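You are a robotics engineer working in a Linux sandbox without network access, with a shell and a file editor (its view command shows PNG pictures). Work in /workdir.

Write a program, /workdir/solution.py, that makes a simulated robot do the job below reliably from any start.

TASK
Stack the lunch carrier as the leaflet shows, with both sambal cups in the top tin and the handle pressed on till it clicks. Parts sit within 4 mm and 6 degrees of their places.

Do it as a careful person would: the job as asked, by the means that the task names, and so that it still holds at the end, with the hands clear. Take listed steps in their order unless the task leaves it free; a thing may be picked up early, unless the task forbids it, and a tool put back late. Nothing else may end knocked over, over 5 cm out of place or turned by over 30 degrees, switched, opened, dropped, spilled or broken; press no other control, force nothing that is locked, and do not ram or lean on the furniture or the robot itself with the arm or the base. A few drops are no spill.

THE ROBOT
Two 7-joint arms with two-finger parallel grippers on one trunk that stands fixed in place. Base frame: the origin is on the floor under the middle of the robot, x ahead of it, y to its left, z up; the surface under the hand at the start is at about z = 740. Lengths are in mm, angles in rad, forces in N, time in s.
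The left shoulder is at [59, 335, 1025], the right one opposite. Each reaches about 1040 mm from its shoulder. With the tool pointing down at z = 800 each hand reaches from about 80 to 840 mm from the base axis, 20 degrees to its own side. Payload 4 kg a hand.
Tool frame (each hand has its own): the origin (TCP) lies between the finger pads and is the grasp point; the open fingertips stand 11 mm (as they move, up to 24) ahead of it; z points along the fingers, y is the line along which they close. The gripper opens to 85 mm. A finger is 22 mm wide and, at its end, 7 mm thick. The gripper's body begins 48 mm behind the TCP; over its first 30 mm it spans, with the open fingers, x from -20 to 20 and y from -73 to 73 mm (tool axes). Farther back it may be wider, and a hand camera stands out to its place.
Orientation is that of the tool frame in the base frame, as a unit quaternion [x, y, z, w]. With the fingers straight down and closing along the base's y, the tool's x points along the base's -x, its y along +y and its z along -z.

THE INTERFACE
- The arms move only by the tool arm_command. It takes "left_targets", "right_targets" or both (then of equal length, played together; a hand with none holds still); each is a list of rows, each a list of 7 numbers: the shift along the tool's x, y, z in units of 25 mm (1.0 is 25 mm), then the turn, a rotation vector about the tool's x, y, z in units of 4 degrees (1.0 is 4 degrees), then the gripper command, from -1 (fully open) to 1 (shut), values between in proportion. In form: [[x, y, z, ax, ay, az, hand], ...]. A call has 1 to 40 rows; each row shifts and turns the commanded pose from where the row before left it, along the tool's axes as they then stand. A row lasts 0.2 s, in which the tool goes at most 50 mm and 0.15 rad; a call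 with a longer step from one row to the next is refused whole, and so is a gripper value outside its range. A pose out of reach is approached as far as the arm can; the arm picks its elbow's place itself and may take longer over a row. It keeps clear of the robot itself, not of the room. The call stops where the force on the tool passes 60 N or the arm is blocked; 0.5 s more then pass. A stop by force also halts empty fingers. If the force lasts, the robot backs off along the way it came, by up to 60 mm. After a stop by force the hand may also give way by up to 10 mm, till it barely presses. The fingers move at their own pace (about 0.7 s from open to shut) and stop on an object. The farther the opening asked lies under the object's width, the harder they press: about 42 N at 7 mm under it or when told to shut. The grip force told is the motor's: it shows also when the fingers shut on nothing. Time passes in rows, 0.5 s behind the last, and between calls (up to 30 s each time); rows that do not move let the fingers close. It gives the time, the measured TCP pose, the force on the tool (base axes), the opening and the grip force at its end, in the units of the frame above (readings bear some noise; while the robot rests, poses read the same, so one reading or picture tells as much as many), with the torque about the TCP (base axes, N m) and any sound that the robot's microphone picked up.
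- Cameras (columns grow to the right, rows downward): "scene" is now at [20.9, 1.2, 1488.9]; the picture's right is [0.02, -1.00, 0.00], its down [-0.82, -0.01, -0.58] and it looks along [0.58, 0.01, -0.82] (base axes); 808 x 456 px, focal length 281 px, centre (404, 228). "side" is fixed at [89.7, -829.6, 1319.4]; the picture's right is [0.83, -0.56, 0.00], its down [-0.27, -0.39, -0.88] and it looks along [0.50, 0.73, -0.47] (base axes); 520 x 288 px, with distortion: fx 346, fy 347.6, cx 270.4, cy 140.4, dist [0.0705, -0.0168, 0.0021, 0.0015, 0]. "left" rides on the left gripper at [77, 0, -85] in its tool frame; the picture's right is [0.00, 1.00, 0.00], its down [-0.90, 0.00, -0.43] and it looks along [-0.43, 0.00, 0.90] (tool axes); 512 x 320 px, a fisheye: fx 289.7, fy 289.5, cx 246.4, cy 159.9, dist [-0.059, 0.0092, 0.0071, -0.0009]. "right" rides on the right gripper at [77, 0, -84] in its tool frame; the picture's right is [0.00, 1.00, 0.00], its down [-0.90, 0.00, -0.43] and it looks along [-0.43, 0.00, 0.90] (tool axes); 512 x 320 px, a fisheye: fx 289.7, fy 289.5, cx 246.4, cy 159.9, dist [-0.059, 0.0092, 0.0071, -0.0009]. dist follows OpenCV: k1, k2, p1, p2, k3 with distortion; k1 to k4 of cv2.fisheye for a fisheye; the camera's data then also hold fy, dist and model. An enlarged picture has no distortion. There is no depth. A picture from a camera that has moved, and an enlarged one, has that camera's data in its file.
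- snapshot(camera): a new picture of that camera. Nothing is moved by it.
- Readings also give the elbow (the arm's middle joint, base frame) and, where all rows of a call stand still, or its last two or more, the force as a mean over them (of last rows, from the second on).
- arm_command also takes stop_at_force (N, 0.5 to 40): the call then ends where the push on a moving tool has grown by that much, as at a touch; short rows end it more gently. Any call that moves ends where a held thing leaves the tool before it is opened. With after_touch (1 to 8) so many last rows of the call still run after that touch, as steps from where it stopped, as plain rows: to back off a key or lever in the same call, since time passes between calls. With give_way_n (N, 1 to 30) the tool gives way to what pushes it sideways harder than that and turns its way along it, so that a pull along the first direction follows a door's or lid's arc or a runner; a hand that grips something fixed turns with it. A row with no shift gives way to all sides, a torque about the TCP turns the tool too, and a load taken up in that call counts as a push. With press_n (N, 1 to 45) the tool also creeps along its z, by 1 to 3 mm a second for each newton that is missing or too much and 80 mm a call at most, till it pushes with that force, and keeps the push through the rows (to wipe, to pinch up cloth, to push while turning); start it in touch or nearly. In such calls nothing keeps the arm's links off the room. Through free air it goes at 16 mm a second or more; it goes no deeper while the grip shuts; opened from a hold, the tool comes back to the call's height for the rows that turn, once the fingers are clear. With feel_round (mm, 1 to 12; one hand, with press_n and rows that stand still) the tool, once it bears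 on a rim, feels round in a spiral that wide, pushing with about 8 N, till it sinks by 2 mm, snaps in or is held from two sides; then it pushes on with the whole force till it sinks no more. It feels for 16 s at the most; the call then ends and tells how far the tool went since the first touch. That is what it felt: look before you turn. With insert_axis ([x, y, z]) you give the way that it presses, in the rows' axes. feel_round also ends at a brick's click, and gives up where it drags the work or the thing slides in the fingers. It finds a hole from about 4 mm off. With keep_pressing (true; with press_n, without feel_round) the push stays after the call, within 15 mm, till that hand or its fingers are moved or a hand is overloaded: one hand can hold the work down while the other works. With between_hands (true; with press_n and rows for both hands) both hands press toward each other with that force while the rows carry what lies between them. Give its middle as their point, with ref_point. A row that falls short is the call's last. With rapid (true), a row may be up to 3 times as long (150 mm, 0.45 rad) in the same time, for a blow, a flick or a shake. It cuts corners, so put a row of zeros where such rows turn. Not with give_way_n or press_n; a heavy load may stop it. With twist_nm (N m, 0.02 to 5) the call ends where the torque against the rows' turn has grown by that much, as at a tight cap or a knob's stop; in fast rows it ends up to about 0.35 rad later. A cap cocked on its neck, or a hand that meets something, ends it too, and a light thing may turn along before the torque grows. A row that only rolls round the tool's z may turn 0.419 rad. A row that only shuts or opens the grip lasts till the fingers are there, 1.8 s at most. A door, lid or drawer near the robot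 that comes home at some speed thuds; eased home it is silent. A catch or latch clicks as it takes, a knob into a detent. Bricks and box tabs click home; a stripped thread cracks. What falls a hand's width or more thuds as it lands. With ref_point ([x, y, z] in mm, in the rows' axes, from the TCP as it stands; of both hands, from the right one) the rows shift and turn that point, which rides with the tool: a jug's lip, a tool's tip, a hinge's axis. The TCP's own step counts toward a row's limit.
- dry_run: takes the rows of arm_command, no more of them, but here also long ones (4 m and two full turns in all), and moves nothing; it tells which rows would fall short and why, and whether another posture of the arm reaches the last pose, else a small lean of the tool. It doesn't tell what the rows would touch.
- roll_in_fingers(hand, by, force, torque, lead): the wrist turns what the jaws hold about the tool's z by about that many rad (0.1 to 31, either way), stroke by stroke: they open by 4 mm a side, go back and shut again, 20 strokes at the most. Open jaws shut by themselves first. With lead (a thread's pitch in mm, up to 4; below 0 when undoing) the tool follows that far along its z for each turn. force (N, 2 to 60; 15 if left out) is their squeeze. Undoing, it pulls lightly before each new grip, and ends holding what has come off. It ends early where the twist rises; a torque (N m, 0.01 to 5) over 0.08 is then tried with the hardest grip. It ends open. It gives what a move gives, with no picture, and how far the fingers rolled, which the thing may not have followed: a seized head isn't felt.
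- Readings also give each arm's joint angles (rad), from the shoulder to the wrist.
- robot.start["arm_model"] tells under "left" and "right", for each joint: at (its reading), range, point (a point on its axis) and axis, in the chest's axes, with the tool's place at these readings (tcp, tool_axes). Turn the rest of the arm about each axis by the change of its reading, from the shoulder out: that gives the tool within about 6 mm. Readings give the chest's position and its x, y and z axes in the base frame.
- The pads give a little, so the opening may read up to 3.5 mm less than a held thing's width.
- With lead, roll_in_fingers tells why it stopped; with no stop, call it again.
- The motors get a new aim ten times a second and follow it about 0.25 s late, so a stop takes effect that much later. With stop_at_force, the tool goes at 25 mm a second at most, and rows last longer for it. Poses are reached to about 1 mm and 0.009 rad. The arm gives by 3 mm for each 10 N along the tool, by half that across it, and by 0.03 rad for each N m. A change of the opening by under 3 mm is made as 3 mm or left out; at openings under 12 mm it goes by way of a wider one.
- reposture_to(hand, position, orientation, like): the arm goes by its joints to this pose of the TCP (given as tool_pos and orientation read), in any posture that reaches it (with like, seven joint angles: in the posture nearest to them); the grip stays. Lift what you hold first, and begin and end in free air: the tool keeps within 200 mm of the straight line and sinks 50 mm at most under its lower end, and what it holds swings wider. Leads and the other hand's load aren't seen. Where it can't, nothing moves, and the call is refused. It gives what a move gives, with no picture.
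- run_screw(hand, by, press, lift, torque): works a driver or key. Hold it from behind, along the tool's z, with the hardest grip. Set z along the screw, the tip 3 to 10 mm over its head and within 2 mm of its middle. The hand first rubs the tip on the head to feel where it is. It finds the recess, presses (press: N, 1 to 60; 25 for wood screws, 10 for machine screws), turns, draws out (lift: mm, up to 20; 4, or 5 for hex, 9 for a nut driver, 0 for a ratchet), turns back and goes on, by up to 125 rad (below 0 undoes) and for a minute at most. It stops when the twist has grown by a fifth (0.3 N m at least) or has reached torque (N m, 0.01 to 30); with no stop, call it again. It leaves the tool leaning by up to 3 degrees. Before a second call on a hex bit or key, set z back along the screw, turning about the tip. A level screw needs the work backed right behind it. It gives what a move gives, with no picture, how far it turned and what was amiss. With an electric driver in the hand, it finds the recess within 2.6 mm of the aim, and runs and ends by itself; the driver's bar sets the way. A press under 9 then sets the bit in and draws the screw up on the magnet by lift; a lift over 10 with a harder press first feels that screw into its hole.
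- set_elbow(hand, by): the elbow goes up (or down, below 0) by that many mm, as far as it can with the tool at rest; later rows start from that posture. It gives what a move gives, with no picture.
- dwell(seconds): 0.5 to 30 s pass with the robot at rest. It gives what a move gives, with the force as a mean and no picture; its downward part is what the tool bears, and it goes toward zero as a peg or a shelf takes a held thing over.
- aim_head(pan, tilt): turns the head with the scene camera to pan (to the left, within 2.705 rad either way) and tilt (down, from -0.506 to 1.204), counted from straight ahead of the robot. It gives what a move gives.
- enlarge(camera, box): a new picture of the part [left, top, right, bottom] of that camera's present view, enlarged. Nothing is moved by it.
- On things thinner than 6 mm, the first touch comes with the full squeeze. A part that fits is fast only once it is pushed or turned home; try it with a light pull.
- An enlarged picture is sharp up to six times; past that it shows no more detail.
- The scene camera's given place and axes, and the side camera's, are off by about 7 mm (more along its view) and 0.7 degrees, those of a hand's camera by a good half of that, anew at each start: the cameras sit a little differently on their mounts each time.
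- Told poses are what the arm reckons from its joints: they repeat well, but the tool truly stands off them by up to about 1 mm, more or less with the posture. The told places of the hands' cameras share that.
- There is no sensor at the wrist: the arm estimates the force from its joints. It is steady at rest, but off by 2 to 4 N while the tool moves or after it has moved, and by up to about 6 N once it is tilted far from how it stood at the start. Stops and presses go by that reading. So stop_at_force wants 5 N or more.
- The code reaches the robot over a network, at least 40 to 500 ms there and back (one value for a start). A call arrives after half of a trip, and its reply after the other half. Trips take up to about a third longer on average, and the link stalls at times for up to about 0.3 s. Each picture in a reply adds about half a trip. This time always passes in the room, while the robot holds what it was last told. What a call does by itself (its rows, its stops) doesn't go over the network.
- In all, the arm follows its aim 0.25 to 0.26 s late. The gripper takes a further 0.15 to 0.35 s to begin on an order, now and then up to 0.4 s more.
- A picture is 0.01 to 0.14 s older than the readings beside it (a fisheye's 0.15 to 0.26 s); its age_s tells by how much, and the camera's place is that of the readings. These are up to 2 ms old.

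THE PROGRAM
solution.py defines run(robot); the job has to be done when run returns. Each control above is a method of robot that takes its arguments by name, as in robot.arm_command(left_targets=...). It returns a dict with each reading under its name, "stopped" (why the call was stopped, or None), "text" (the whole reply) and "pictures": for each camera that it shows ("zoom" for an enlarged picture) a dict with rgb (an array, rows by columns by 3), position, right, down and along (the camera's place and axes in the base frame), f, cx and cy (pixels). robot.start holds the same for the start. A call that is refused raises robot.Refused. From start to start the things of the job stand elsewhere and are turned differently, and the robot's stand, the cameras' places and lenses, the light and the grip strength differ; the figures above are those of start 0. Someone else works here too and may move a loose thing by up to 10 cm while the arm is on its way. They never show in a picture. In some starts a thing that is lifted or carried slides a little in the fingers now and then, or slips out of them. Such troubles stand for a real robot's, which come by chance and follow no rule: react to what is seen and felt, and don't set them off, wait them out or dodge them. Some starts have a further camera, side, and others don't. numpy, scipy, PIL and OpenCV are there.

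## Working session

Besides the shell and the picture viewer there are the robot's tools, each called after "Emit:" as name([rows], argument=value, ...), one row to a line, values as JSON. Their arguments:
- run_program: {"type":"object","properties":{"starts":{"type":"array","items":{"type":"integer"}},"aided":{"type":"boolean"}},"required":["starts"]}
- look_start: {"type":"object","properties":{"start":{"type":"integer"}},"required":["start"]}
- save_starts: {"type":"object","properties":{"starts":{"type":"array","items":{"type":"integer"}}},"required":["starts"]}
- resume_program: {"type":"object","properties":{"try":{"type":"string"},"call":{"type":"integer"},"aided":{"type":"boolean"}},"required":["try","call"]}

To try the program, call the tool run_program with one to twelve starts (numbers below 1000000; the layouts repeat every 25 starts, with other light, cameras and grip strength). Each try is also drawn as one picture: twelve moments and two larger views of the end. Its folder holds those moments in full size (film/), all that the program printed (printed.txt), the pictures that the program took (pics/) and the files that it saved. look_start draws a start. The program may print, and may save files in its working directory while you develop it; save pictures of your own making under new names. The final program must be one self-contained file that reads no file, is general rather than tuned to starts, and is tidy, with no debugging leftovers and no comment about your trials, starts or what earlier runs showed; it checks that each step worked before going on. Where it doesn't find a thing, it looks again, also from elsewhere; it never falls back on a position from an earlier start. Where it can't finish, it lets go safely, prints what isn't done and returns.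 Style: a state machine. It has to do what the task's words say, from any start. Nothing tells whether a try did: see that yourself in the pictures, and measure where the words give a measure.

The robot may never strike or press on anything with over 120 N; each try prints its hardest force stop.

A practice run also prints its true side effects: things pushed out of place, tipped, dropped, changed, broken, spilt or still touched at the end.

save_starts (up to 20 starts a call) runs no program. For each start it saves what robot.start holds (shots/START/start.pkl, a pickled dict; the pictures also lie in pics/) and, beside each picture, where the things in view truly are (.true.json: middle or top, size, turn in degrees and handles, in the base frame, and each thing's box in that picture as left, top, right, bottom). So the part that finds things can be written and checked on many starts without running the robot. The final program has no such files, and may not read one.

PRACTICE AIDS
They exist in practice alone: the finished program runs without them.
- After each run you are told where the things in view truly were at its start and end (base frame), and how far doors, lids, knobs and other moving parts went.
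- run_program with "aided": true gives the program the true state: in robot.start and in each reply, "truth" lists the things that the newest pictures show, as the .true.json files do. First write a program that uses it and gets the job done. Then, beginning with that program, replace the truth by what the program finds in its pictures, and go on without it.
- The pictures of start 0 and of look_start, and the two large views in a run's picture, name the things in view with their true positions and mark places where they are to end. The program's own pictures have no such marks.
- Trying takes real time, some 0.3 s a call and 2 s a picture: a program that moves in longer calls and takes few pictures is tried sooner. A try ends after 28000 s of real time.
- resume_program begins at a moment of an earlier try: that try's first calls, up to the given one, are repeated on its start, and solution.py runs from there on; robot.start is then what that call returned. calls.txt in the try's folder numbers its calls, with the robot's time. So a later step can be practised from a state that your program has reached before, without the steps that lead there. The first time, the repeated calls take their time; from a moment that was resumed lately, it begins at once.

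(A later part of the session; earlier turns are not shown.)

```bash
cd /workdir && sed -n 1,400p dev/p3_job.py
```

```text
# ---------------------------------------------------------------- the job

class Job:
    """The state machine. Each state is a method that returns the next state, or raises Setback."""

    PATIENCE = 8    # setbacks with one part before the job is given up
    # How far a part may sit off in the fingers, as for pose(); the pads fix it along the line on which they close.
    PLAY = {"tin": (18, 18, 18, 18, 18, 18), "cup": (18, 2, 18, 0, 18, 1.5), "lid": (18, 2, 18, 0, 18, 1.5),
            "handle": (18, 18, 3, 18, 1.5, 18)}

    def __init__(self, robot):
        self.link = Link(robot)
        self.hands = [Hand(self.link, "left"), Hand(self.link, "right")]
        self.world = World()
        self.scene = None                   # the scene camera's whole picture
        self.scene_correction = np.eye(4)
        self.landmarks = []                 # places as the scene camera told them, and as a hand measured them
        self.first_leaflet = set()
        self.anchor = None                  # the frame's pose when a hand last measured it
        self.frame_measured = False
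        self.plan = None
        self.held = None                    # the pose of the held part in the tool's frame
        self.lost_at = None                 # where the part in work was let go, or looked for in vain
        self.handled = None                 # the part that was in a hand last
        self.swept = False
        self.resists = False                # whether the handle has withstood a light pull
        self.setbacks = Counter()           # for each part
        self.picks = Counter()              # for each part
        self.tries = Counter()              # for each step of the present hold

    def run(self):
        state = self.begin
        while state:
            try:
                state = state()
            except Setback as setback:
                print(f"{self.name or 'end'}, {state.__name__}: {setback}")
                self.setbacks[self.name] += 1
                if state in (self.give_up, self.finish):
                    break
                self.frame_measured &= state not in (self.align, self.thread, self.seat)
                state = self.recover if self.setbacks[self.name] <= self.PATIENCE else self.give_up
        left = [name for name in ORDER if name not in self.world.stacked]
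        print("Not done: " + ", ".join(left) if left else "The lunch carrier is stacked and its handle is fast.")

    # ------------------------------------------------------------ what is in work

    @property
    def name(self):
        """The part in work."""
        return next((name for name in ORDER if name not in self.world.stacked), None)

    @property
    def kind(self):
        return kind_of(self.name)

    @property
    def hand(self):
        return self.plan.hand

    @property
    def grasp(self):
        """The planned grasp, or the one that the picture showed."""
        return self.plan.grasp if self.held is None else self.plan.grasp._replace(tool=inverse(self.held))

    @property
    def part(self):
        """The pose of the held part."""
        return self.hand.pose @ self.held

    @property
    def fast(self):
        """Whether the part in work is the handle, and fast: the whole carrier would come up with it."""
        return self.kind == "handle" and (self.link.clicked or self.resists)

    def loaded(self, hand):
        return self.held is not None and hand is self.hand

    def free_hands(self):
        """The hands that hold nothing, the one used last first."""
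        hands = sorted(self.hands, key=lambda hand: not (self.plan and hand is self.hand))
        return [hand for hand in hands if not self.loaded(hand)]

    def unseen(self):
        world = self.world
        return set(ORDER) - set(world.loose) - set(world.stacked) | ({"frame"} if world.frame is None else set())

    def is_shut(self):
        return self.plan is not None and self.hand.opening == self.plan.grasp.squeeze

    def still_holds(self):
        return abs(self.hand.width - self.plan.grasp.width) < (2.3 if self.kind in ("tin", "cup") else 4)

    # ------------------------------------------------------------ moving

    def way_to(self, hand, target, margin=0, tight=False):
        if self.loaded(hand):
            body = self.world.carried(self.name, self.grasp)
        else:
            body = gripper_outline(max(hand.opening, hand.width))
        return self.world.route(hand, hand.joints, hand.pose, target, body, self.world.obstacles(margin=margin), tight)

    def go(self, hand, target, wary=False):
        """Goes to the target over everything in the way; if wary, and able, also over where the frame may be moved."""
        for other in self.hands:
            if other is not hand and gap(other.pose, other.home)[0] > 30:
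                self.park(other)
        way = (wary and self.way_to(hand, target, margin=100) or self.way_to(hand, target)
               or self.way_to(hand, target, tight=True))
        if not way:
            raise Setback(f"no way for the {hand.side} arm")
        hand.travel(way[0], 30 if self.loaded(hand) else 42)

    def park(self, hand):
        """Brings the hand out of the scene camera's view, and an empty hand's arm into its usual posture."""
        if self.loaded(hand):
            upright = pose(*hand.home[:3, 3], heading_of(hand.home), *vector(hand.pose)[4:])
            way = self.way_to(hand, upright) or self.kind != "tin" and self.way_to(hand, hand.home)
            return hand.travel(way[0], 30) if way else self.rise(hand)
        if gap(hand.pose, hand.home)[0] > 10:
            way = self.way_to(hand, hand.home)
            hand.travel(way[0]) if way else self.rise(hand)
        if hand.home_joints is None:
            hand.home_joints = hand.joints
        if np.abs(hand.joints - hand.home_joints).max() > 0.7 or gap(hand.pose, hand.home)[0] > 30:
            # If this is refused, nothing moves, and the next moves are planned from the posture that the arm has.
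            with suppress(Setback):
                self.link.call("reposture_to", hand=hand.side, position=hand.home[:3, 3].tolist(),
                               orientation=Rotation.from_matrix(hand.home[:3, :3]).as_quat().tolist(),
                               like=hand.home_joints.tolist())

    def rise(self, hand):
        """Goes up and toward the parking place, without turning, till the hand is well over everything."""
        start = hand.pose
        for share in (0, 0.25, 0.5, 0.75):
            target = start.copy()
            target[:3, 3] += share * (hand.home[:3, 3] - start[:3, 3])
            target[2, 3] = max(start[2, 3], TABLE + POST_TOP + (170 if is_level(start) else 130))
            way = self.way_to(hand, target) or self.way_to(hand, target, tight=True)
            if way:
                return hand.travel(way[0], 30)
        raise Setback(f"no way up for the {hand.side} arm")

    def hover_over(self, hands, target, offset, headings, drawback=lambda eye: 0):
        """Brings one of the hands to where it looks down on the target; returns that hand."""
        for hand in hands:
            options = [self.world.vantage(hand, pose(heading=h, roll=180), target, offset) for h in headings]
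            for T in sorted(options, key=lambda T: gap(hand.pose, T)[1] + drawback((T @ hand.mount)[:3, 3])):
                if hand.chain.awkwardness(T) < 0.9 and self.way_to(hand, T):
                    hand.opening = 85.0
                    self.go(hand, T)
                    return hand
        raise Setback("no hand can get a look at it")

    def put(self, target, speed=12.0):
        """Brings the held part to a pose in free air, and corrects what the arm misses."""
        for _ in range(3):
            self.hand.move(target @ inverse(self.held), speed)
            off = vector(inverse(target) @ self.part)
            if np.all(np.abs(wrap(off)) < (0.4, 0.9, 1.5, 0.6, 1, 1)):
                break

    def lower(self, target, force, speed=5.0):
        """Lowers the held part till it touches; returns how far over the target it came to rest."""
        self.hand.feel(target @ inverse(self.held), force, speed)
        if not self.still_holds():
            raise Setback("it left the fingers")
        return self.part[2, 3] - target[2, 3]

    def shut_on(self, pick):
        """Goes gently to the pose of a grasp and shuts the fingers."""
        hand = self.hand
        hand.move(backed(pick), 12)
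        if hand.feel(pick, 7) and gap(hand.pose, pick)[0] > 4:
            raise Setback("the fingers touched something on their way to it")
        hand.grip(self.plan.grasp.squeeze)
        if not self.still_holds():
            raise Setback(f"the fingers shut to {hand.width:.0f} mm")

    def let_go(self):
        """Opens the fingers and draws them clear of the part."""
        hand = self.hand
        self.lost_at, self.handled, self.held = hand.pose[:2, 3], self.name, None
        hand.grip(self.plan.grasp.release)
        hand.move(backed(hand.pose), 12)

    # ------------------------------------------------------------ seeing

    def note_parts(self, views, carrier):
        """Notes where the pictures show the loose parts and, if asked, the carrier; returns the names of those seen."""
        world, taken, seen = self.world, [], set()
        wanted = [name for name in ORDER if name not in world.stacked and (name != self.name or self.held is None)]
        rests = [(sort, resting(sort, 0, 0)) for sort in dict.fromkeys(name.split()[0] for name in wanted)]
        if any(name in CUPS for name in wanted) and any(self.setbacks[name] for name in CUPS):
            rests += [("cup", resting("cup", 0, 0, 0, way)) for way in (ON_ITS_SIDE, UPSIDE_DOWN)]
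        top, at = world.top()
        if carrier:
            rests.append((top, pose(z=TABLE + at[2, 3])))
        finds = [(quality, sort, T) for sort, rest in rests for view in views
                 for quality, T in find(view, sort, rest) if self.plausible(view, T, quality, sort == top)]
        for _, sort, T in sorted(finds, key=lambda found: -found[0]):
            names = [name for name in wanted + [top] if name.split()[0] == sort and name not in seen]
            radius = CUP_R if sort == "cup" else 20 if sort == "handle" else TIN_R
            if not names or any(np.linalg.norm(T[:2, 3] - at) < 0.8 * (radius + other) for at, other in taken):
                continue
            name = min(names, key=lambda name: gap(world.loose[name], T)[0] if name in world.loose else 1000)
            seen.add(name)
            taken.append((T[:2, 3], radius))
            if name == top:
                self.note_carrier(top, T)
            else:
                world.loose[name] = settled(name, T)
            world.known_table.append(T[:2, 3])
        return seen

    def plausible(self, view, T, quality, is_carrier):
        """The carrier is never far from where it was measured, and nothing is seen through it or the leaflet."""
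        if self.anchor is None:
            return True
        if is_carrier:
            return quality > 0.4 and np.linalg.norm(T[:2, 3] - self.anchor[:2, 3]) < 170
        world = self.world
        tops = [raised(world.frame @ world.top()[1], TIN_H), *filter(world.on_carrier, world.loose.values())]
        screens = [(*top[:2, 3], 40, top[2, 3] + 5) for top in tops] + sorted(world.leaflet)
        return world.lift(line(T, view.camera), np.zeros((1, 3)), screens, 0, -2).max() < 0

    def note_carrier(self, top, T):
        """Compares a rough sighting of the carrier's top part with the frame's pose so far."""
        old = self.world.frame
        heading = heading_of(old if top == "lid" else T)
        if (not self.frame_measured or np.linalg.norm(T[:2, 3] - old[:2, 3]) > 15
                or abs(wrap(heading - heading_of(old), 180)) > 15):
            self.world.frame, self.frame_measured = self.like_anchor(resting("frame", *T[:2, 3], heading)), False

    def like_anchor(self, frame):
        """The frame's two ends are alike; this keeps which is which."""
        flipped = self.anchor is not None and abs(wrap(heading_of(frame) - heading_of(self.anchor))) > 90
        return frame @ pose(heading=180 * flipped)

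    def fit_top(self, views, frame, spread, turn):
        """Finds the frame's pose by the carrier's top part."""
        top, at = self.world.top()
        spreads = spread, spread, 3 if top == "lid" else 1.2, turn * (top != "lid"), 0, 0
        found = fit(views, kind_of(top), frame @ at, spreads, riders=self.world.solids(inverse(at)))
        return found._replace(pose=settled("frame", found.pose @ inverse(at)))

    def carrier_in(self, view, within):
        """The frame's fit, if the picture shows the carrier standing that near to its last place; else None."""
        frame = self.world.frame
        found = best_fit((self.fit_top([view], frame, spread, 0) for spread in (4, 14)), 0.75)
        return found if found.support > 0.5 and gap(found.pose, frame)[0] < within else None

    def fit_tips(self, views, frame, spreads):
        """Refines the frame's pose by the tips of its uprights."""
        found = fit(views, "frame", frame, spreads, ["tips"], 1200, self.world.solids(np.eye(4)))
        return found._replace(pose=settled("frame", found.pose))

    def view_carrier(self):
        """A picture of the carrier from above, if possible with neither upright seen end on."""
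        frame = self.world.frame

        def end_on(eye):
            return 8 * max(0, 36 - abs(abs(apply(inverse(frame), eye)[0]) - POST_X))

        hand = self.hover_over(self.free_hands(), apply(frame, [0, 0, POST_TOP]), (28, 0, 72),
                               heading_of(frame) + np.arange(0, 360, 30), end_on)
        return hand.view(apply(frame, np.vstack([ring(80, POST_TOP), ring(70, 0)])))

    def measure_carrier(self, view):
        """Measures the frame, and how its top part sits in it; returns whether the picture shows both."""
        world, (name, at) = self.world, self.world.top()
        best = Fit(None, 0.5, [])
        for heading, spread, turn in [(0, 5, 3)] + [(heading, 20, 15) for heading in (0, 30, -30, 60, -60, 90)]:
            top = self.fit_top([view], world.frame @ pose(heading=heading), spread, turn)
            if 0.4 < top.support < 0.78:
                top = best_fit([top, self.fit_top([view], top.pose, 8, 7)])
            if top.support > ENOUGH[kind_of(name)] and not lacks_knob(view, name, top.pose @ at):
                rough = turned(view, "frame", top.pose, "tips") if name == "lid" and spread == 20 else top.pose
                tips = top if world.tips_covered() else best_fit(
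                    self.fit_tips([view], rough, (play, play, 1.5, play, 0, 0)) for play in (1.2, 3))
                if tips.support > best.support + 0.03:
                    best, top_pose = tips, top.pose @ at
                if best.support > (0.78 if spread < 20 else 0.68):
                    break
        if best.pose is None:
            return False
        world.frame = self.anchor = self.like_anchor(best.pose)
        self.frame_measured = True
        if name in world.stacked:
            sits = vector(inverse(world.frame) @ top_pose)
            world.stacked[name] = pose(*sits[:3], wrap(sits[3], 180))
        return True

    def fits_in_carrier(self, view, place):
        """Fits of the part in work: at its place, then askew or stuck over it. It can't be under its place."""
        kind, turns = self.kind, self.kind in ("tin", "handle")
        searches = [(0, (3, 3, 0.6 if kind == "cup" else 3, 3 * turns, 1, 1)), (7, (10, 10, 7, 8 * turns, 8, 8))]
        if kind == "tin":
            searches += [(rise, (6, 6, 5, 4, 12, 12)) for rise in np.arange(21, TABLE + HOVER[kind] - place[2, 3], 7)]
        elif kind == "lid":
            searches.append((5, (30, 30, 5, 0, 10, 10)))
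        for rise, spread in searches:
            found = fit([view], kind, raised(place, rise), spread)
            if found.pose[2, 3] > place[2, 3] - 6:
                yield found

    def stray_cups(self, view):
        """The poses of the cups that have slid from their places in the open top tin."""
        world, strays = self.world, {}
        for name in CUPS:
            if name in world.stacked and "lid" not in world.stacked:
                place = world.frame @ world.place(name)
                found = fit([view], "cup", place, (10, 14, 0.6, 0, 1, 1))
                if found.support > ENOUGH["cup"] and np.linalg.norm(found.pose[:2, 3] - place[:2, 3]) > 3.5:
                    strays[name] = found.pose
        return strays

    def measure_part(self, T, spread):
        """Measures the loose part in work, which the hand looks at."""
        name, kind, world = self.name, self.kind, self.world
        view = self.hand.view(apply(T, outline_of(kind) * 1.1), world.solids(world.frame))
        if world.on_carrier(T):
            found = fit([view], kind, T, (spread, spread, 5, spread * (kind in ("tin", "handle")), 5, 5))
        else:
            found = fit([view], kind, T, sliding(kind, T, spread, 1 if kind == "handle" else 2, spread))
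            found = found._replace(pose=settled(name, found.pose))
        if found.support < ENOUGH[kind] or lacks_knob(view, name, found.pose):
            self.lost_at = world.loose.pop(name)[:2, 3]
            raise Setback("it is not where it was last seen")
        world.loose[name] = found.pose
        return found.pose

    def view_held(self, more=()):
        """A picture of the held part, and of more points."""
        return self.hand.view(np.vstack([apply(self.part, outline_of(self.kind)), *more]))

    def measure_held(self, views):
        """Measures how the part sits in the fingers; the farther a fit has it moved, the better that fit has to be."""
        def weighed(spread):
            found = fit(views, self.kind, self.part, np.minimum(spread, self.PLAY[self.kind]))
            return found._replace(support=found.support - max(0, sum(gap(found.pose, self.part)) - 6) / 130)

        best = best_fit(map(weighed, (2, 4, 10, 18)))
        if best.support < ENOUGH[self.kind]:
            raise Setback("it is not seen in the fingers")
        self.held = inverse(self.hand.pose) @ best.pose

    # ------------------------------------------------------------ states: finding the things

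    def begin(self):
        self.link.call("aim_head", pan=0, tilt=0.9)
        return self.survey

    def survey(self):
        """Looks over both halves of the table with the scene camera."""
        world = self.world
        for hand in self.hands:
            self.park(hand)
        if self.scene is None:
            self.scene = self.link.call("snapshot", camera="scene")["pictures"]["scene"]
        whole = View(self.scene)
        halves = [corners((280, 1000), (-130 * sign, 740 * sign), (TABLE, TABLE + 50)) for sign in (1, -1)]
        views = [View(self.link.enlarge("scene", self.scene, whole.project(half)), self.scene_correction)
                 for half in halves]
        if len(world.stacked) < 3:
            leaflet = find_leaflet(views[0]) | find_leaflet(views[1])
            world.leaflet = self.first_leaflet | leaflet
            if self.frame_measured and not self.first_leaflet:
                self.first_leaflet = leaflet
        self.note_parts(views, carrier=True)
        if world.frame is None or not self.swept and self.unseen():
            return self.sweep
        self.swept = True
        if self.held is None and self.name not in world.loose:
            return self.inspect if self.handled == self.name else self.sweep
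        if self.held is None and self.lost_at is not None:
            if np.linalg.norm(world.loose[self.name][:2, 3] - self.lost_at) < 10:
                return self.sweep
        return self.prepare

    def sweep(self):
        """Looks over the table with the hands' cameras, from where the part in work was lost outward."""
        world, start = self.world, (500, 0) if self.lost_at is None else self.lost_at
        spots = corners((500, 740), (-470, -150, 150, 470), (TABLE,))
        missing, self.swept = self.unseen() | {self.name}, True
        for spot in sorted(spots, key=lambda spot: np.linalg.norm(spot[:2] - start)):
            hands = sorted(self.hands, key=lambda hand: -hand.sign * spot[1])
            try:
                hand = self.hover_over(hands, spot, (-20, 0, 310), range(0, 360, 45))
            except Setback:
                continue
            missing -= self.note_parts([hand.view(apply(pose(*spot), ring(330, 0)))], carrier="frame" in missing)
            if not missing:
                break
        if world.frame is None or self.name not in world.loose:
            raise Setback(f"the {'part' if self.name in missing else 'frame'} is not to be seen on the table")
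        return self.prepare
```

```bash
cd /workdir && sed -n 400,800p dev/p3_job.py
```

```text
    def prepare(self):
        self.lost_at = None
        if not all(hand.calibrated for hand in self.hands):
            return self.calibrate
        # A part that lies askew on the carrier hides it, and is taken off first.
        hidden = self.name in self.world.loose and self.world.on_carrier(self.world.loose[self.name])
        return self.choose if self.frame_measured or hidden else self.measure

    def calibrate(self):
        """Finds how a hand's camera truly sits, from three views of a tin that stands on the table."""
        hand, world = next(hand for hand in self.hands if not hand.calibrated), self.world

        def bother(name):
            at = world.loose[name][:2, 3]
            crowding = max(0, 260 - np.linalg.norm(at - world.frame[:2, 3]))
            return np.linalg.norm(at - (500, 300 * hand.sign)) + 2 * crowding

        tins = sorted((name for name in TINS if name in world.loose), key=bother)
        name = tins[self.setbacks[self.name] // 2 % len(tins)]
        rough = tin = world.loose[name]
        away = tin[:3, 3] - hand.chain.shoulder
        sights = []
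        for turn, offset in ((-90, (40, 0, 140)), (0, (30, 0, 250)), (90, (40, 0, 140))):
            heading = np.degrees(np.arctan2(away[1], away[0])) + turn * hand.sign
            self.hover_over([hand], tin[:3, 3], offset, [heading])
            view = hand.view(apply(tin, ring(90, 0)))
            found = fit([view], "tin", tin, (20 if sights else 36, 20 if sights else 36, 21, 10, 1, 1), count=4000)
            found = fit([view], "tin", found.pose, (2, 2, 4, 2, 3, 3))
            if found.support < SURE - 0.07:
                raise Setback(f"the {name} tin is not where it was last seen")
            sights.append((view.told, inverse(view.camera) @ found.pose))
            tin = resting(name, *found.pose[:2, 3], heading_of(found.pose))

        def residuals(x):
            true = inverse(tin @ pose(x[6], x[7], 0, x[8]))
            offs = [wrap(vector(true @ told @ pose(*x[:6]) @ seen)) for told, seen in sights]
            return np.r_[(np.array(offs) / (0.4, 0.4, 0.7, 0.4, 0.6, 0.6)).ravel(), x[:6] / (3, 3, 6, 0.35, 0.35, 0.35)]

        solution = least_squares(residuals, np.zeros(9))
        if np.abs(solution.fun).max() > 6:
            raise Setback(f"the views of the {name} tin disagree")
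        hand.correction, hand.calibrated = pose(*solution.x[:6]), True
        world.loose[name] = tin @ pose(*solution.x[6:8], 0, solution.x[8])
        self.landmarks.append((rough[:3, 3], world.loose[name][:3, 3]))
        return self.prepare

    def measure(self):
        """Measures the carrier; the first time, it also puts the scene camera right by what the hands measured."""
        rough, view = self.world.frame, self.view_carrier()
        if not self.measure_carrier(view):
            raise Setback("the carrier is not where it was last seen")
        strays = self.stray_cups(view)
        if strays and self.held is not None:
            self.plan, self.frame_measured = self.way_to_table(), False
            return self.carry
        for name, T in strays.items():
            del self.world.stacked[name]
            self.world.loose[name] = T
        if not self.landmarks:
            return self.choose
        told, true = np.array(self.landmarks + [(rough[:3, 3], self.world.frame[:3, 3])]).transpose(1, 0, 2)
        camera = camera_pose(self.scene)

        def bearings(points, x):
            local = apply(inverse(camera @ pose(*x)), points)
            return local[:, :2] / local[:, 2:]

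        def residuals(x):
            return np.r_[400 * (bearings(true, x) - bearings(told, np.zeros(6))).ravel(), x / (6, 6, 12, 0.7, 0.7, 0.7)]

        self.scene_correction = pose(*least_squares(residuals, np.zeros(6), loss="soft_l1").x)
        self.landmarks = []
        return self.survey

    # ------------------------------------------------------------ states: one part

    def choose(self):
        """Plans the next move of the part in work. A hold that has failed twice is given up for a new one."""
        world, name = self.world, self.name
        if self.held is not None:
            self.tries["carry"] += 1
            plan = (self.tries["carry"] == 1 and not self.frame_is_amiss()
                    and world.plan_held(self.hand, name, self.grasp, world.ends(name)))
            self.plan = plan or self.way_to_table()
            return self.carry
        for hand in self.hands:
            self.park(hand)
        if self.frame_is_amiss():
            self.picks["frame"] += 1
            if plan := world.plan_fetch(self.hands):
                self.plan = plan
                return self.take_frame
        self.picks[name] += 1
        plan = self.picks[name] <= 2 * self.PATIENCE and world.next_move(self.hands, name)
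        if not plan:
            raise Setback("no arm can bring it to the carrier")
        self.plan, self.tries = plan, Counter()
        world.note_attempt(name, plan)
        return self.look

    def frame_is_amiss(self):
        """Whether the frame is empty and should be moved, as it stands out of reach or in a part's way."""
        world = self.world
        empty = not world.stacked and not any(map(world.on_carrier, world.loose.values()))
        return empty and self.picks["frame"] < 4 and not world.can_fill(self.hands, world.frame)

    def way_to_table(self):
        sideways = self.kind == "cup" and self.plan.grasp.tool[2, 2] > -0.5
        for ends in self.world.free_spots(self.name, ON_ITS_SIDE if sideways else UPRIGHT):
            plan = self.world.plan_held(self.hand, self.name, self.grasp, ends, relay=True)
            if plan:
                return plan
        raise Setback("no free spot to set it down")

    def pick_pose(self):
        return self.world.loose[self.name] @ pose(heading=self.plan.turn) @ self.plan.grasp.tool

    def look(self):
        """Measures the part from afar, and once more from just over it."""
        hand, part = self.hand, self.world.loose[self.name]
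        hand.opening = self.plan.grasp.opening
        self.go(hand, self.world.look_pose(hand, self.name, part, self.pick_pose()))
        part = self.measure_part(part, 14)
        self.go(hand, backed(self.pick_pose()))
        self.measure_part(part, 4)
        return self.take

    def take(self):
        """Goes down, shuts the fingers, lifts the part a little and sees how it sits."""
        hand = self.hand
        self.shut_on(self.pick_pose())
        self.link.clicked = self.resists = False
        self.held = inverse(hand.pose) @ self.world.loose.pop(self.name) @ pose(heading=self.plan.turn)
        if self.kind in ("tin", "handle") and self.world.on_carrier(self.part):
            return self.straighten if self.kind == "tin" else self.tug
        hand.move(raised(hand.pose, 20), 8)
        self.measure_held([self.view_held()])
        return self.carry

    def straighten(self):
        """Frees a tin that is wedged on the carrier: levels it under a light push, then seats it or lifts it off."""
        hand, world = self.hand, self.world
        end = min(world.ends(self.name), key=lambda end: gap(end, self.part)[1])
        hand.move(raised(hand.pose, -3), 2)
        lugs = apply(self.part, LUGS)
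        level = pose(*lugs.mean(axis=0)[:2], max(lugs[:, 2].max() - LUG_BOTTOM, end[2, 3] + 6), heading_of(self.part))
        for _ in range(3):
            self.put(level, 4)
            self.measure_held([self.view_held()])
            if tilt_of(self.part) < 2:
                break
        if world.on_uprights(level):
            self.plan = self.plan._replace(end=end, relay=False)
            self.put(raised(end, level[2, 3] - end[2, 3]), 4)
            return self.seat
        self.put(world.hover(self.name, level, False), 5)
        view = self.view_held()
        view.solids.append((self.kind, self.part))
        if not self.carrier_in(view, 20):
            self.lower(level, 15)
            self.let_go()
            raise Setback("the frame comes up with it")
        return self.carry

    def tug(self):
        """Pulls lightly at a handle that sits on the carrier. If it is fast, it is pressed again and never lifted."""
        hand, rest = self.hand, self.hand.pose
        self.resists = hand.feel(raised(rest, 24), 7, 2)
        if not self.resists:
            self.measure_held([self.view_held()])
            return self.carry
        hand.move(rest, 2)
        if min(max(gap(end, self.part)) for end in self.world.ends(self.name)) > 8:
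            self.let_go()
            raise Setback("it is wedged on the carrier")
        return self.press

    def carry(self):
        over = self.world.hover(self.name, self.plan.end, self.plan.relay)
        self.go(self.hand, over @ self.grasp.tool, wary=not self.plan.relay)
        if not self.still_holds():
            raise Setback("it left the fingers")
        return self.set_down if self.plan.relay else self.align

    def set_down(self):
        """Sets the part on the table, to be taken anew."""
        with suppress(Setback):
            self.measure_held([self.view_held()])
        self.put(raised(self.plan.end, 25))
        if self.lower(raised(self.plan.end, -2), 6) > 8:
            raise Setback("it met something over the table")
        self.world.loose[self.name] = self.plan.end
        self.let_go()
        self.lost_at = None
        return self.survey

    def align(self):
        """Sees the held part and the carrier in the same pictures, and brings the part over its place."""
        hand, world = self.hand, self.world
        seat, threads = inverse(world.frame) @ self.plan.end, self.kind in ("tin", "handle")
        if self.kind == "lid":
            toward_camera = (hand.pose @ hand.mount)[:2, 3] - self.part[:2, 3]
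            aside = pose(*toward_camera * -45 / np.linalg.norm(toward_camera)) @ hand.pose
            if hand.chain.follow(hand.joints, line(hand.pose, aside), tight=True):
                hand.move(aside, 12)
        views = [self.view_held([] if self.kind == "tin" else [apply(world.frame @ world.top()[1], ring(TIN_R, 0))])]
        if threads:
            tips = apply(world.frame, corners((-POST_X, POST_X), (0,), (POST_TOP,)))
            tip = tips[np.argmax(apply(inverse(hand.pose), tips)[:, 0])]
            views.append(hand.view(tip + corners((-4, 4), (-4, 4), (-15, 45))))
        self.measure_held(views)
        for view in views:
            view.solids.append((self.kind, self.part))
        found = self.carrier_in(views[0], 5)
        if found and self.kind == "tin":
            found = self.fit_tips(views[1:], found.pose, (3, 3, 0, 0, 0, 0))
        elif found and self.kind == "handle":
            # From the side, a picture shows well only how far out a tip stands.
            found = self.fit_tips(views[1:], world.frame, (4, 0.7, 3, 0, 0, 0))
        if not found or found.support < 0.5:
            raise Setback("the carrier is not where it was last seen")
        world.frame = found.pose
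        self.plan = self.plan._replace(end=world.frame @ seat)
        self.put(world.hover(self.name, self.plan.end, False))
        return self.thread if threads else self.seat

    def thread(self):
        """Lowers both slots or sockets over the tips of the uprights, and sees that they went in."""
        mouth = LUG_BOTTOM if self.kind == "tin" else SOCKET_END
        touching = raised(self.plan.end, TABLE + POST_TOP - mouth - self.plan.end[2, 3])
        if self.kind == "tin" and self.lower(raised(touching, 12), 6) > 4:
            raise Setback("it met an upright with its bottom")
        self.put(raised(touching, 4), 5)
        before = self.held
        short = self.lower(raised(touching, -7), 6, 2.5)
        if self.fast:
            return self.press
        self.measure_held([self.view_held()])
        if short > 3 or max(gap(before, self.held)) > 2.5:
            self.hand.move(raised(self.hand.pose, 20), 8)
            self.tries["thread"] += 1
            if self.tries["thread"] % 3 == 0:
                raise Setback("it does not go over the uprights")
            self.put(self.world.hover(self.name, self.plan.end, False))
            return self.align
        self.held = before
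        return self.seat

    def seat(self):
        """Lowers the part onto its place. If it stops short, it may have slid in the fingers and is measured anew."""
        end = self.plan.end
        if self.part[2, 3] > end[2, 3] + 20 and self.lower(raised(end, 10), 8) < 3:
            self.put(raised(end, 8), 5)
        short = self.lower(raised(end, -2.5), 7, 2.5) - 2.5
        if self.fast:
            return self.press
        if short > 4.5:
            self.measure_held([self.view_held()])
            self.hand.move(raised(self.hand.pose, 8), 5)
            self.tries["seat"] += 1
            if self.tries["seat"] % 3 == 0:
                raise Setback(f"it sticks {short:.0f} mm over its place")
            self.put(raised(end, self.part[2, 3] - end[2, 3]), 5)
            return self.seat
        if short < -1.8 and self.lower(raised(end, -8), 7, 2) < 2:
            raise Setback("it finds nothing to rest on")
        if self.name == TINS[0]:
            return self.pull_nearer
        return self.press if self.kind == "handle" else self.release

    def pull_nearer(self):
        """Slides a frame that stands almost out of reach a little nearer, by the first tin."""
        frame = self.world.handier_frame(self.hands)
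        if frame is not self.world.frame:
            end = frame @ inverse(self.world.frame) @ self.plan.end
            if self.hand.chain.follow(self.hand.joints, line(self.hand.pose, end @ inverse(self.held))):
                self.hand.move(raised(end, 1) @ inverse(self.held), 4)
                self.plan = self.plan._replace(end=end)
                self.world.frame, self.frame_measured = frame, False
        return self.release

    def press(self):
        """Presses the handle down, harder each time, once more after it has clicked, and takes the load off again."""
        hand, rest, depth = self.hand, self.hand.pose, 9
        for _ in range(9):
            last, pressed = self.link.clicked, raised(rest, -depth)
            if hand.send(hand.rows(line(rest, pressed), 3) + hand.still(3)):
                break
            force = hand.reading("contact_force")[2]
            if self.link.clicked:
                rest[2, 3] = min(rest[2, 3], hand.pose[2, 3] + 1)
            hand.send(hand.rows(line(pressed, rest), 3))
            if last or force > 50 or depth > 50:
                break
            depth *= 1 + 7 / max(force, 14)
        return self.release

    def release(self):
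        self.let_go()
        return self.inspect

    def inspect(self):
        """Looks at the carrier and sees whether the part in work sits in its place."""
        world, name, kind = self.world, self.name, self.kind
        world.loose.pop(name, None)
        world.stacked[name] = world.place(name)
        try:
            if kind == "handle" and is_level(self.hand.pose):
                view, seen = self.hand.view(apply(world.frame @ seat_of(name), outline_of(kind))), True
            else:
                view = self.view_carrier()
                seen = self.measure_carrier(view)
        finally:
            del world.stacked[name]
        if not (seen or self.measure_carrier(view) or kind in ("tin", "lid")):
            self.frame_measured = False
            raise Setback("the carrier is not where it was last seen")
        view.solids += world.solids(world.frame)
        place = world.frame @ world.place(name)
        found = best_fit(self.fits_in_carrier(view, place), ENOUGH[kind] + 0.07)
        if not found or found.support < ENOUGH[kind] or lacks_knob(view, name, found.pose):
            print(f"{name}, inspect: it is not seen in the carrier")
            return self.sweep
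        off, self.lost_at = inverse(place) @ found.pose, None
        # The handle is seen from its side, where distances show less well; once clicked, its sockets centre it.
        aside, lean = {"handle": (5.5, 4), "cup": (3.5, 10)}.get(kind, (3.5, 4))
        if np.linalg.norm(off[:2, 3]) > aside or off[2, 3] > 3.3 or tilt_of(off) > lean:
            world.loose[name] = found.pose
            raise Setback(f"it sits {np.linalg.norm(off[:3, 3]):.1f} mm and {tilt_of(off):.0f} degrees off its place")
        if kind == "handle" and not self.fast:
            world.loose[name] = found.pose
            raise Setback("it has not clicked")
        world.stacked[name] = world.place(name) @ pose(*off[:2, 3], 0, heading_of(off))
        return self.survey if self.name else self.finish

    # ------------------------------------------------------------ states: moving the empty frame

    def take_frame(self):
        """Sees that the frame still stands as it was measured, and grips one of its uprights."""
        hand, world, grasp = self.hand, self.world, self.plan.grasp
        hand.opening, self.frame_measured = grasp.opening, False
        self.go(hand, world.look_pose(hand, "frame", world.frame, world.frame @ grasp.tool))
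        view = hand.view(apply(world.frame, corners((-POST_X, POST_X), (0,), (POST_TOP - 30, POST_TOP))))
        found = self.fit_tips([view], world.frame, (3, 3, 0, 0, 0, 0))
        if found.support < 0.5:
            raise Setback("the carrier is not where it was last seen")
        self.go(hand, backed(found.pose @ grasp.tool))
        self.shut_on(found.pose @ grasp.tool)
        return self.move_frame

    def move_frame(self):
        """Carries the frame low to its new place and sets it down; there it is measured anew."""
        hand, world, grasp, end = self.hand, self.world, self.plan.grasp, self.plan.end
        way = world.route(hand, hand.joints, hand.pose, raised(end, 15) @ grasp.tool, world.carried("frame", grasp),
                          world.obstacles(("frame",)), tight=True)
        if not way:
            raise Setback(f"no way for the {hand.side} arm with the frame")
        hand.travel(way[0], 12)
        hand.feel(raised(end, -2) @ grasp.tool, 6, 2.5)
        if not self.still_holds():
            raise Setback("the frame left the fingers")
        world.frame = self.anchor = end
        self.let_go()
        return self.survey

    # ------------------------------------------------------------ states: ending and setbacks

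    def finish(self):
        for hand in self.hands:
            self.park(hand)
        return None

    def recover(self):
        """Opens fingers that have shut on nothing or on a fast handle, and looks at everything anew."""
        if self.held is not None and self.still_holds() and not self.fast:
            with suppress(Setback):
                self.measure_held([self.view_held()])
        elif self.is_shut():
            self.let_go()
            if self.world.on_carrier(self.hand.pose):
                return self.inspect
        return self.survey

    def give_up(self):
        """Sets down what is held and parks the hands."""
        if self.held is not None and self.still_holds() and not self.fast:
            self.plan = self.way_to_table()
            self.go(self.hand, self.world.hover(self.name, self.plan.end, True) @ self.grasp.tool)
            self.lower(raised(self.plan.end, -2), 6)
        if self.is_shut():
            self.let_go()
        return self.finish


def run(robot):
    Job(robot).run()
```

```bash
cd /workdir && cat dev/tplan.py && cat build.sh && ls runs | tail -20; ls
```

```text
import pickle,json,time,sys
exec(open('dev/p0_head.py').read()+open('dev/p1_motion.py').read()+open('dev/p2_vision.py').read())
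class FR:
    def __init__(s,d): s.start=d
def truth_pose(t):
    n=t['name']; x,y,z=t['centre']
    if 'handle' in n:
        T=resting('handle',x,y,t['yaw']); T[:2,3]+=24*T[:2,2]; return 'handle',T
    n=[k for k in TINS+('cup','lid','frame') if k in n][0]
    return n,resting(n,x,y,t['yaw'])
def setup(s,rng=None):
    d=pickle.load(open(f'shots/{s}/start.pkl','rb')); link=Link(FR(d)); hands=[Hand(link,'left'),Hand(link,'right')]
    w=World(); c=0; w.leaflet=find_leaflet(View(d['pictures']['scene']))
    for t in json.load(open(f'shots/{s}/pics/000_scene.true.json'))['things']:
        if 'leaflet' in t['name']: continue
        if rng: t['yaw']=rng.uniform(-180,180)
        n,T=truth_pose(t)
        if n=='cup': c+=1; n=f'cup {c}'
        if n=='frame': w.frame=T
        else: w.loose[n]=T
    w.known_table=[T[:2,3] for T in w.loose.values()]
    return link,hands,w
def put(link,h,q,T):
    link.state[h.side+'_joint angles']=q; link.state[h.side+'_tool_pos']=T[:3,3]; link.state[h.side+'_orientation']=Rotation.from_matrix(T[:3,:3]).as_quat()
def goto(link,w,h,T,body,wo=()):
    r=w.route(h,h.joints,h.pose,T,body,w.obstacles(wo))
    if r is None: return False
    put(link,h,r[1],T); return True
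def straight(link,h,T):
    r=h.chain.follow(h.joints,line(h.pose,T))
    if r is None: print('NO LINE'); return
    put(link,h,r[0],T)
if __name__=='__main__':
  rng=np.random.default_rng(int(sys.argv[1])) if int(sys.argv[1]) else None
  for s in eval(sys.argv[2]):
    link,hands,w=setup(s,rng); out=f'{s}:'; t0=time.time()
    for h in hands: goto(link,w,h,h.home,gripper_outline(85)); h.home_joints=h.joints
    for n in ORDER:
        for k in range(2):
            p=w.plan(hands,n,w.loose[n],w.ends(n)) or w.plan_relay(hands,n,w.loose[n])
            if p is None: out+=f' {n}=FAIL'; w.stacked[n]=seat_of(n); del w.loose[n]; break
            h=p.hand; pick=w.loose[n]@pose(heading=p.turn)@p.grasp.tool
            goto(link,w,h,w.look_pose(h,n,w.loose[n],pick),gripper_outline(p.grasp.opening)); goto(link,w,h,backed(pick),gripper_outline(p.grasp.opening)); straight(link,h,pick)
            over=w.hover(n,p.end,p.relay)@p.grasp.tool
            goto(link,w,h,over,w.carried(n,p.grasp),(n,)); straight(link,h,p.end@p.grasp.tool); straight(link,h,over)
            out+=f" {n[:2]}{'>' if p.relay else '='}{h.side[0]}{p.cost:.1f}"
            if p.relay: w.loose[n]=p.end
            else:
                w.stacked[n]=seat_of(n); del w.loose[n]
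                if n=='green':
                    F=w.handier_frame(hands)
                    if F is not None: out+=f' [{(vector(F)-vector(w.frame))[[0,1,3]].round()}]'; w.frame=F
            if not goto(link,w,h,h.home,gripper_outline(30)): out+='!'; put(link,h,h.home_joints,h.home)
            if not p.relay: break
    print(out,f'{time.time()-t0:.0f}s',flush=True)
#!/bin/sh
cd /workdir; cat dev/p0_head.py dev/p1_motion.py dev/p2_vision.py dev/p3_job.py > dev/final.py
if [ "$1" = final ]; then cp dev/final.py solution.py; else cat dev/final.py dev/debug.py > solution.py; fi
python3 -m pyflakes dev/final.py 2>/dev/null; python3 -c "exec(open('solution.py').read())"; wc -l dev/final.py
033_start1035
034_start1035
035_start1035
036_start1035
037_start126
037_start139
037_start140
037_start141
038_start1036
038_start1037
038_start1038
038_start1039
038_start1040
038_start1041
039_start1042
039_start1043
039_start1044
039_start1045
039_start1046
039_start1047
bak
build.sh
dev
dev_ctx2
pics
runs
shots
solution.py
start0
summ.py
view
```

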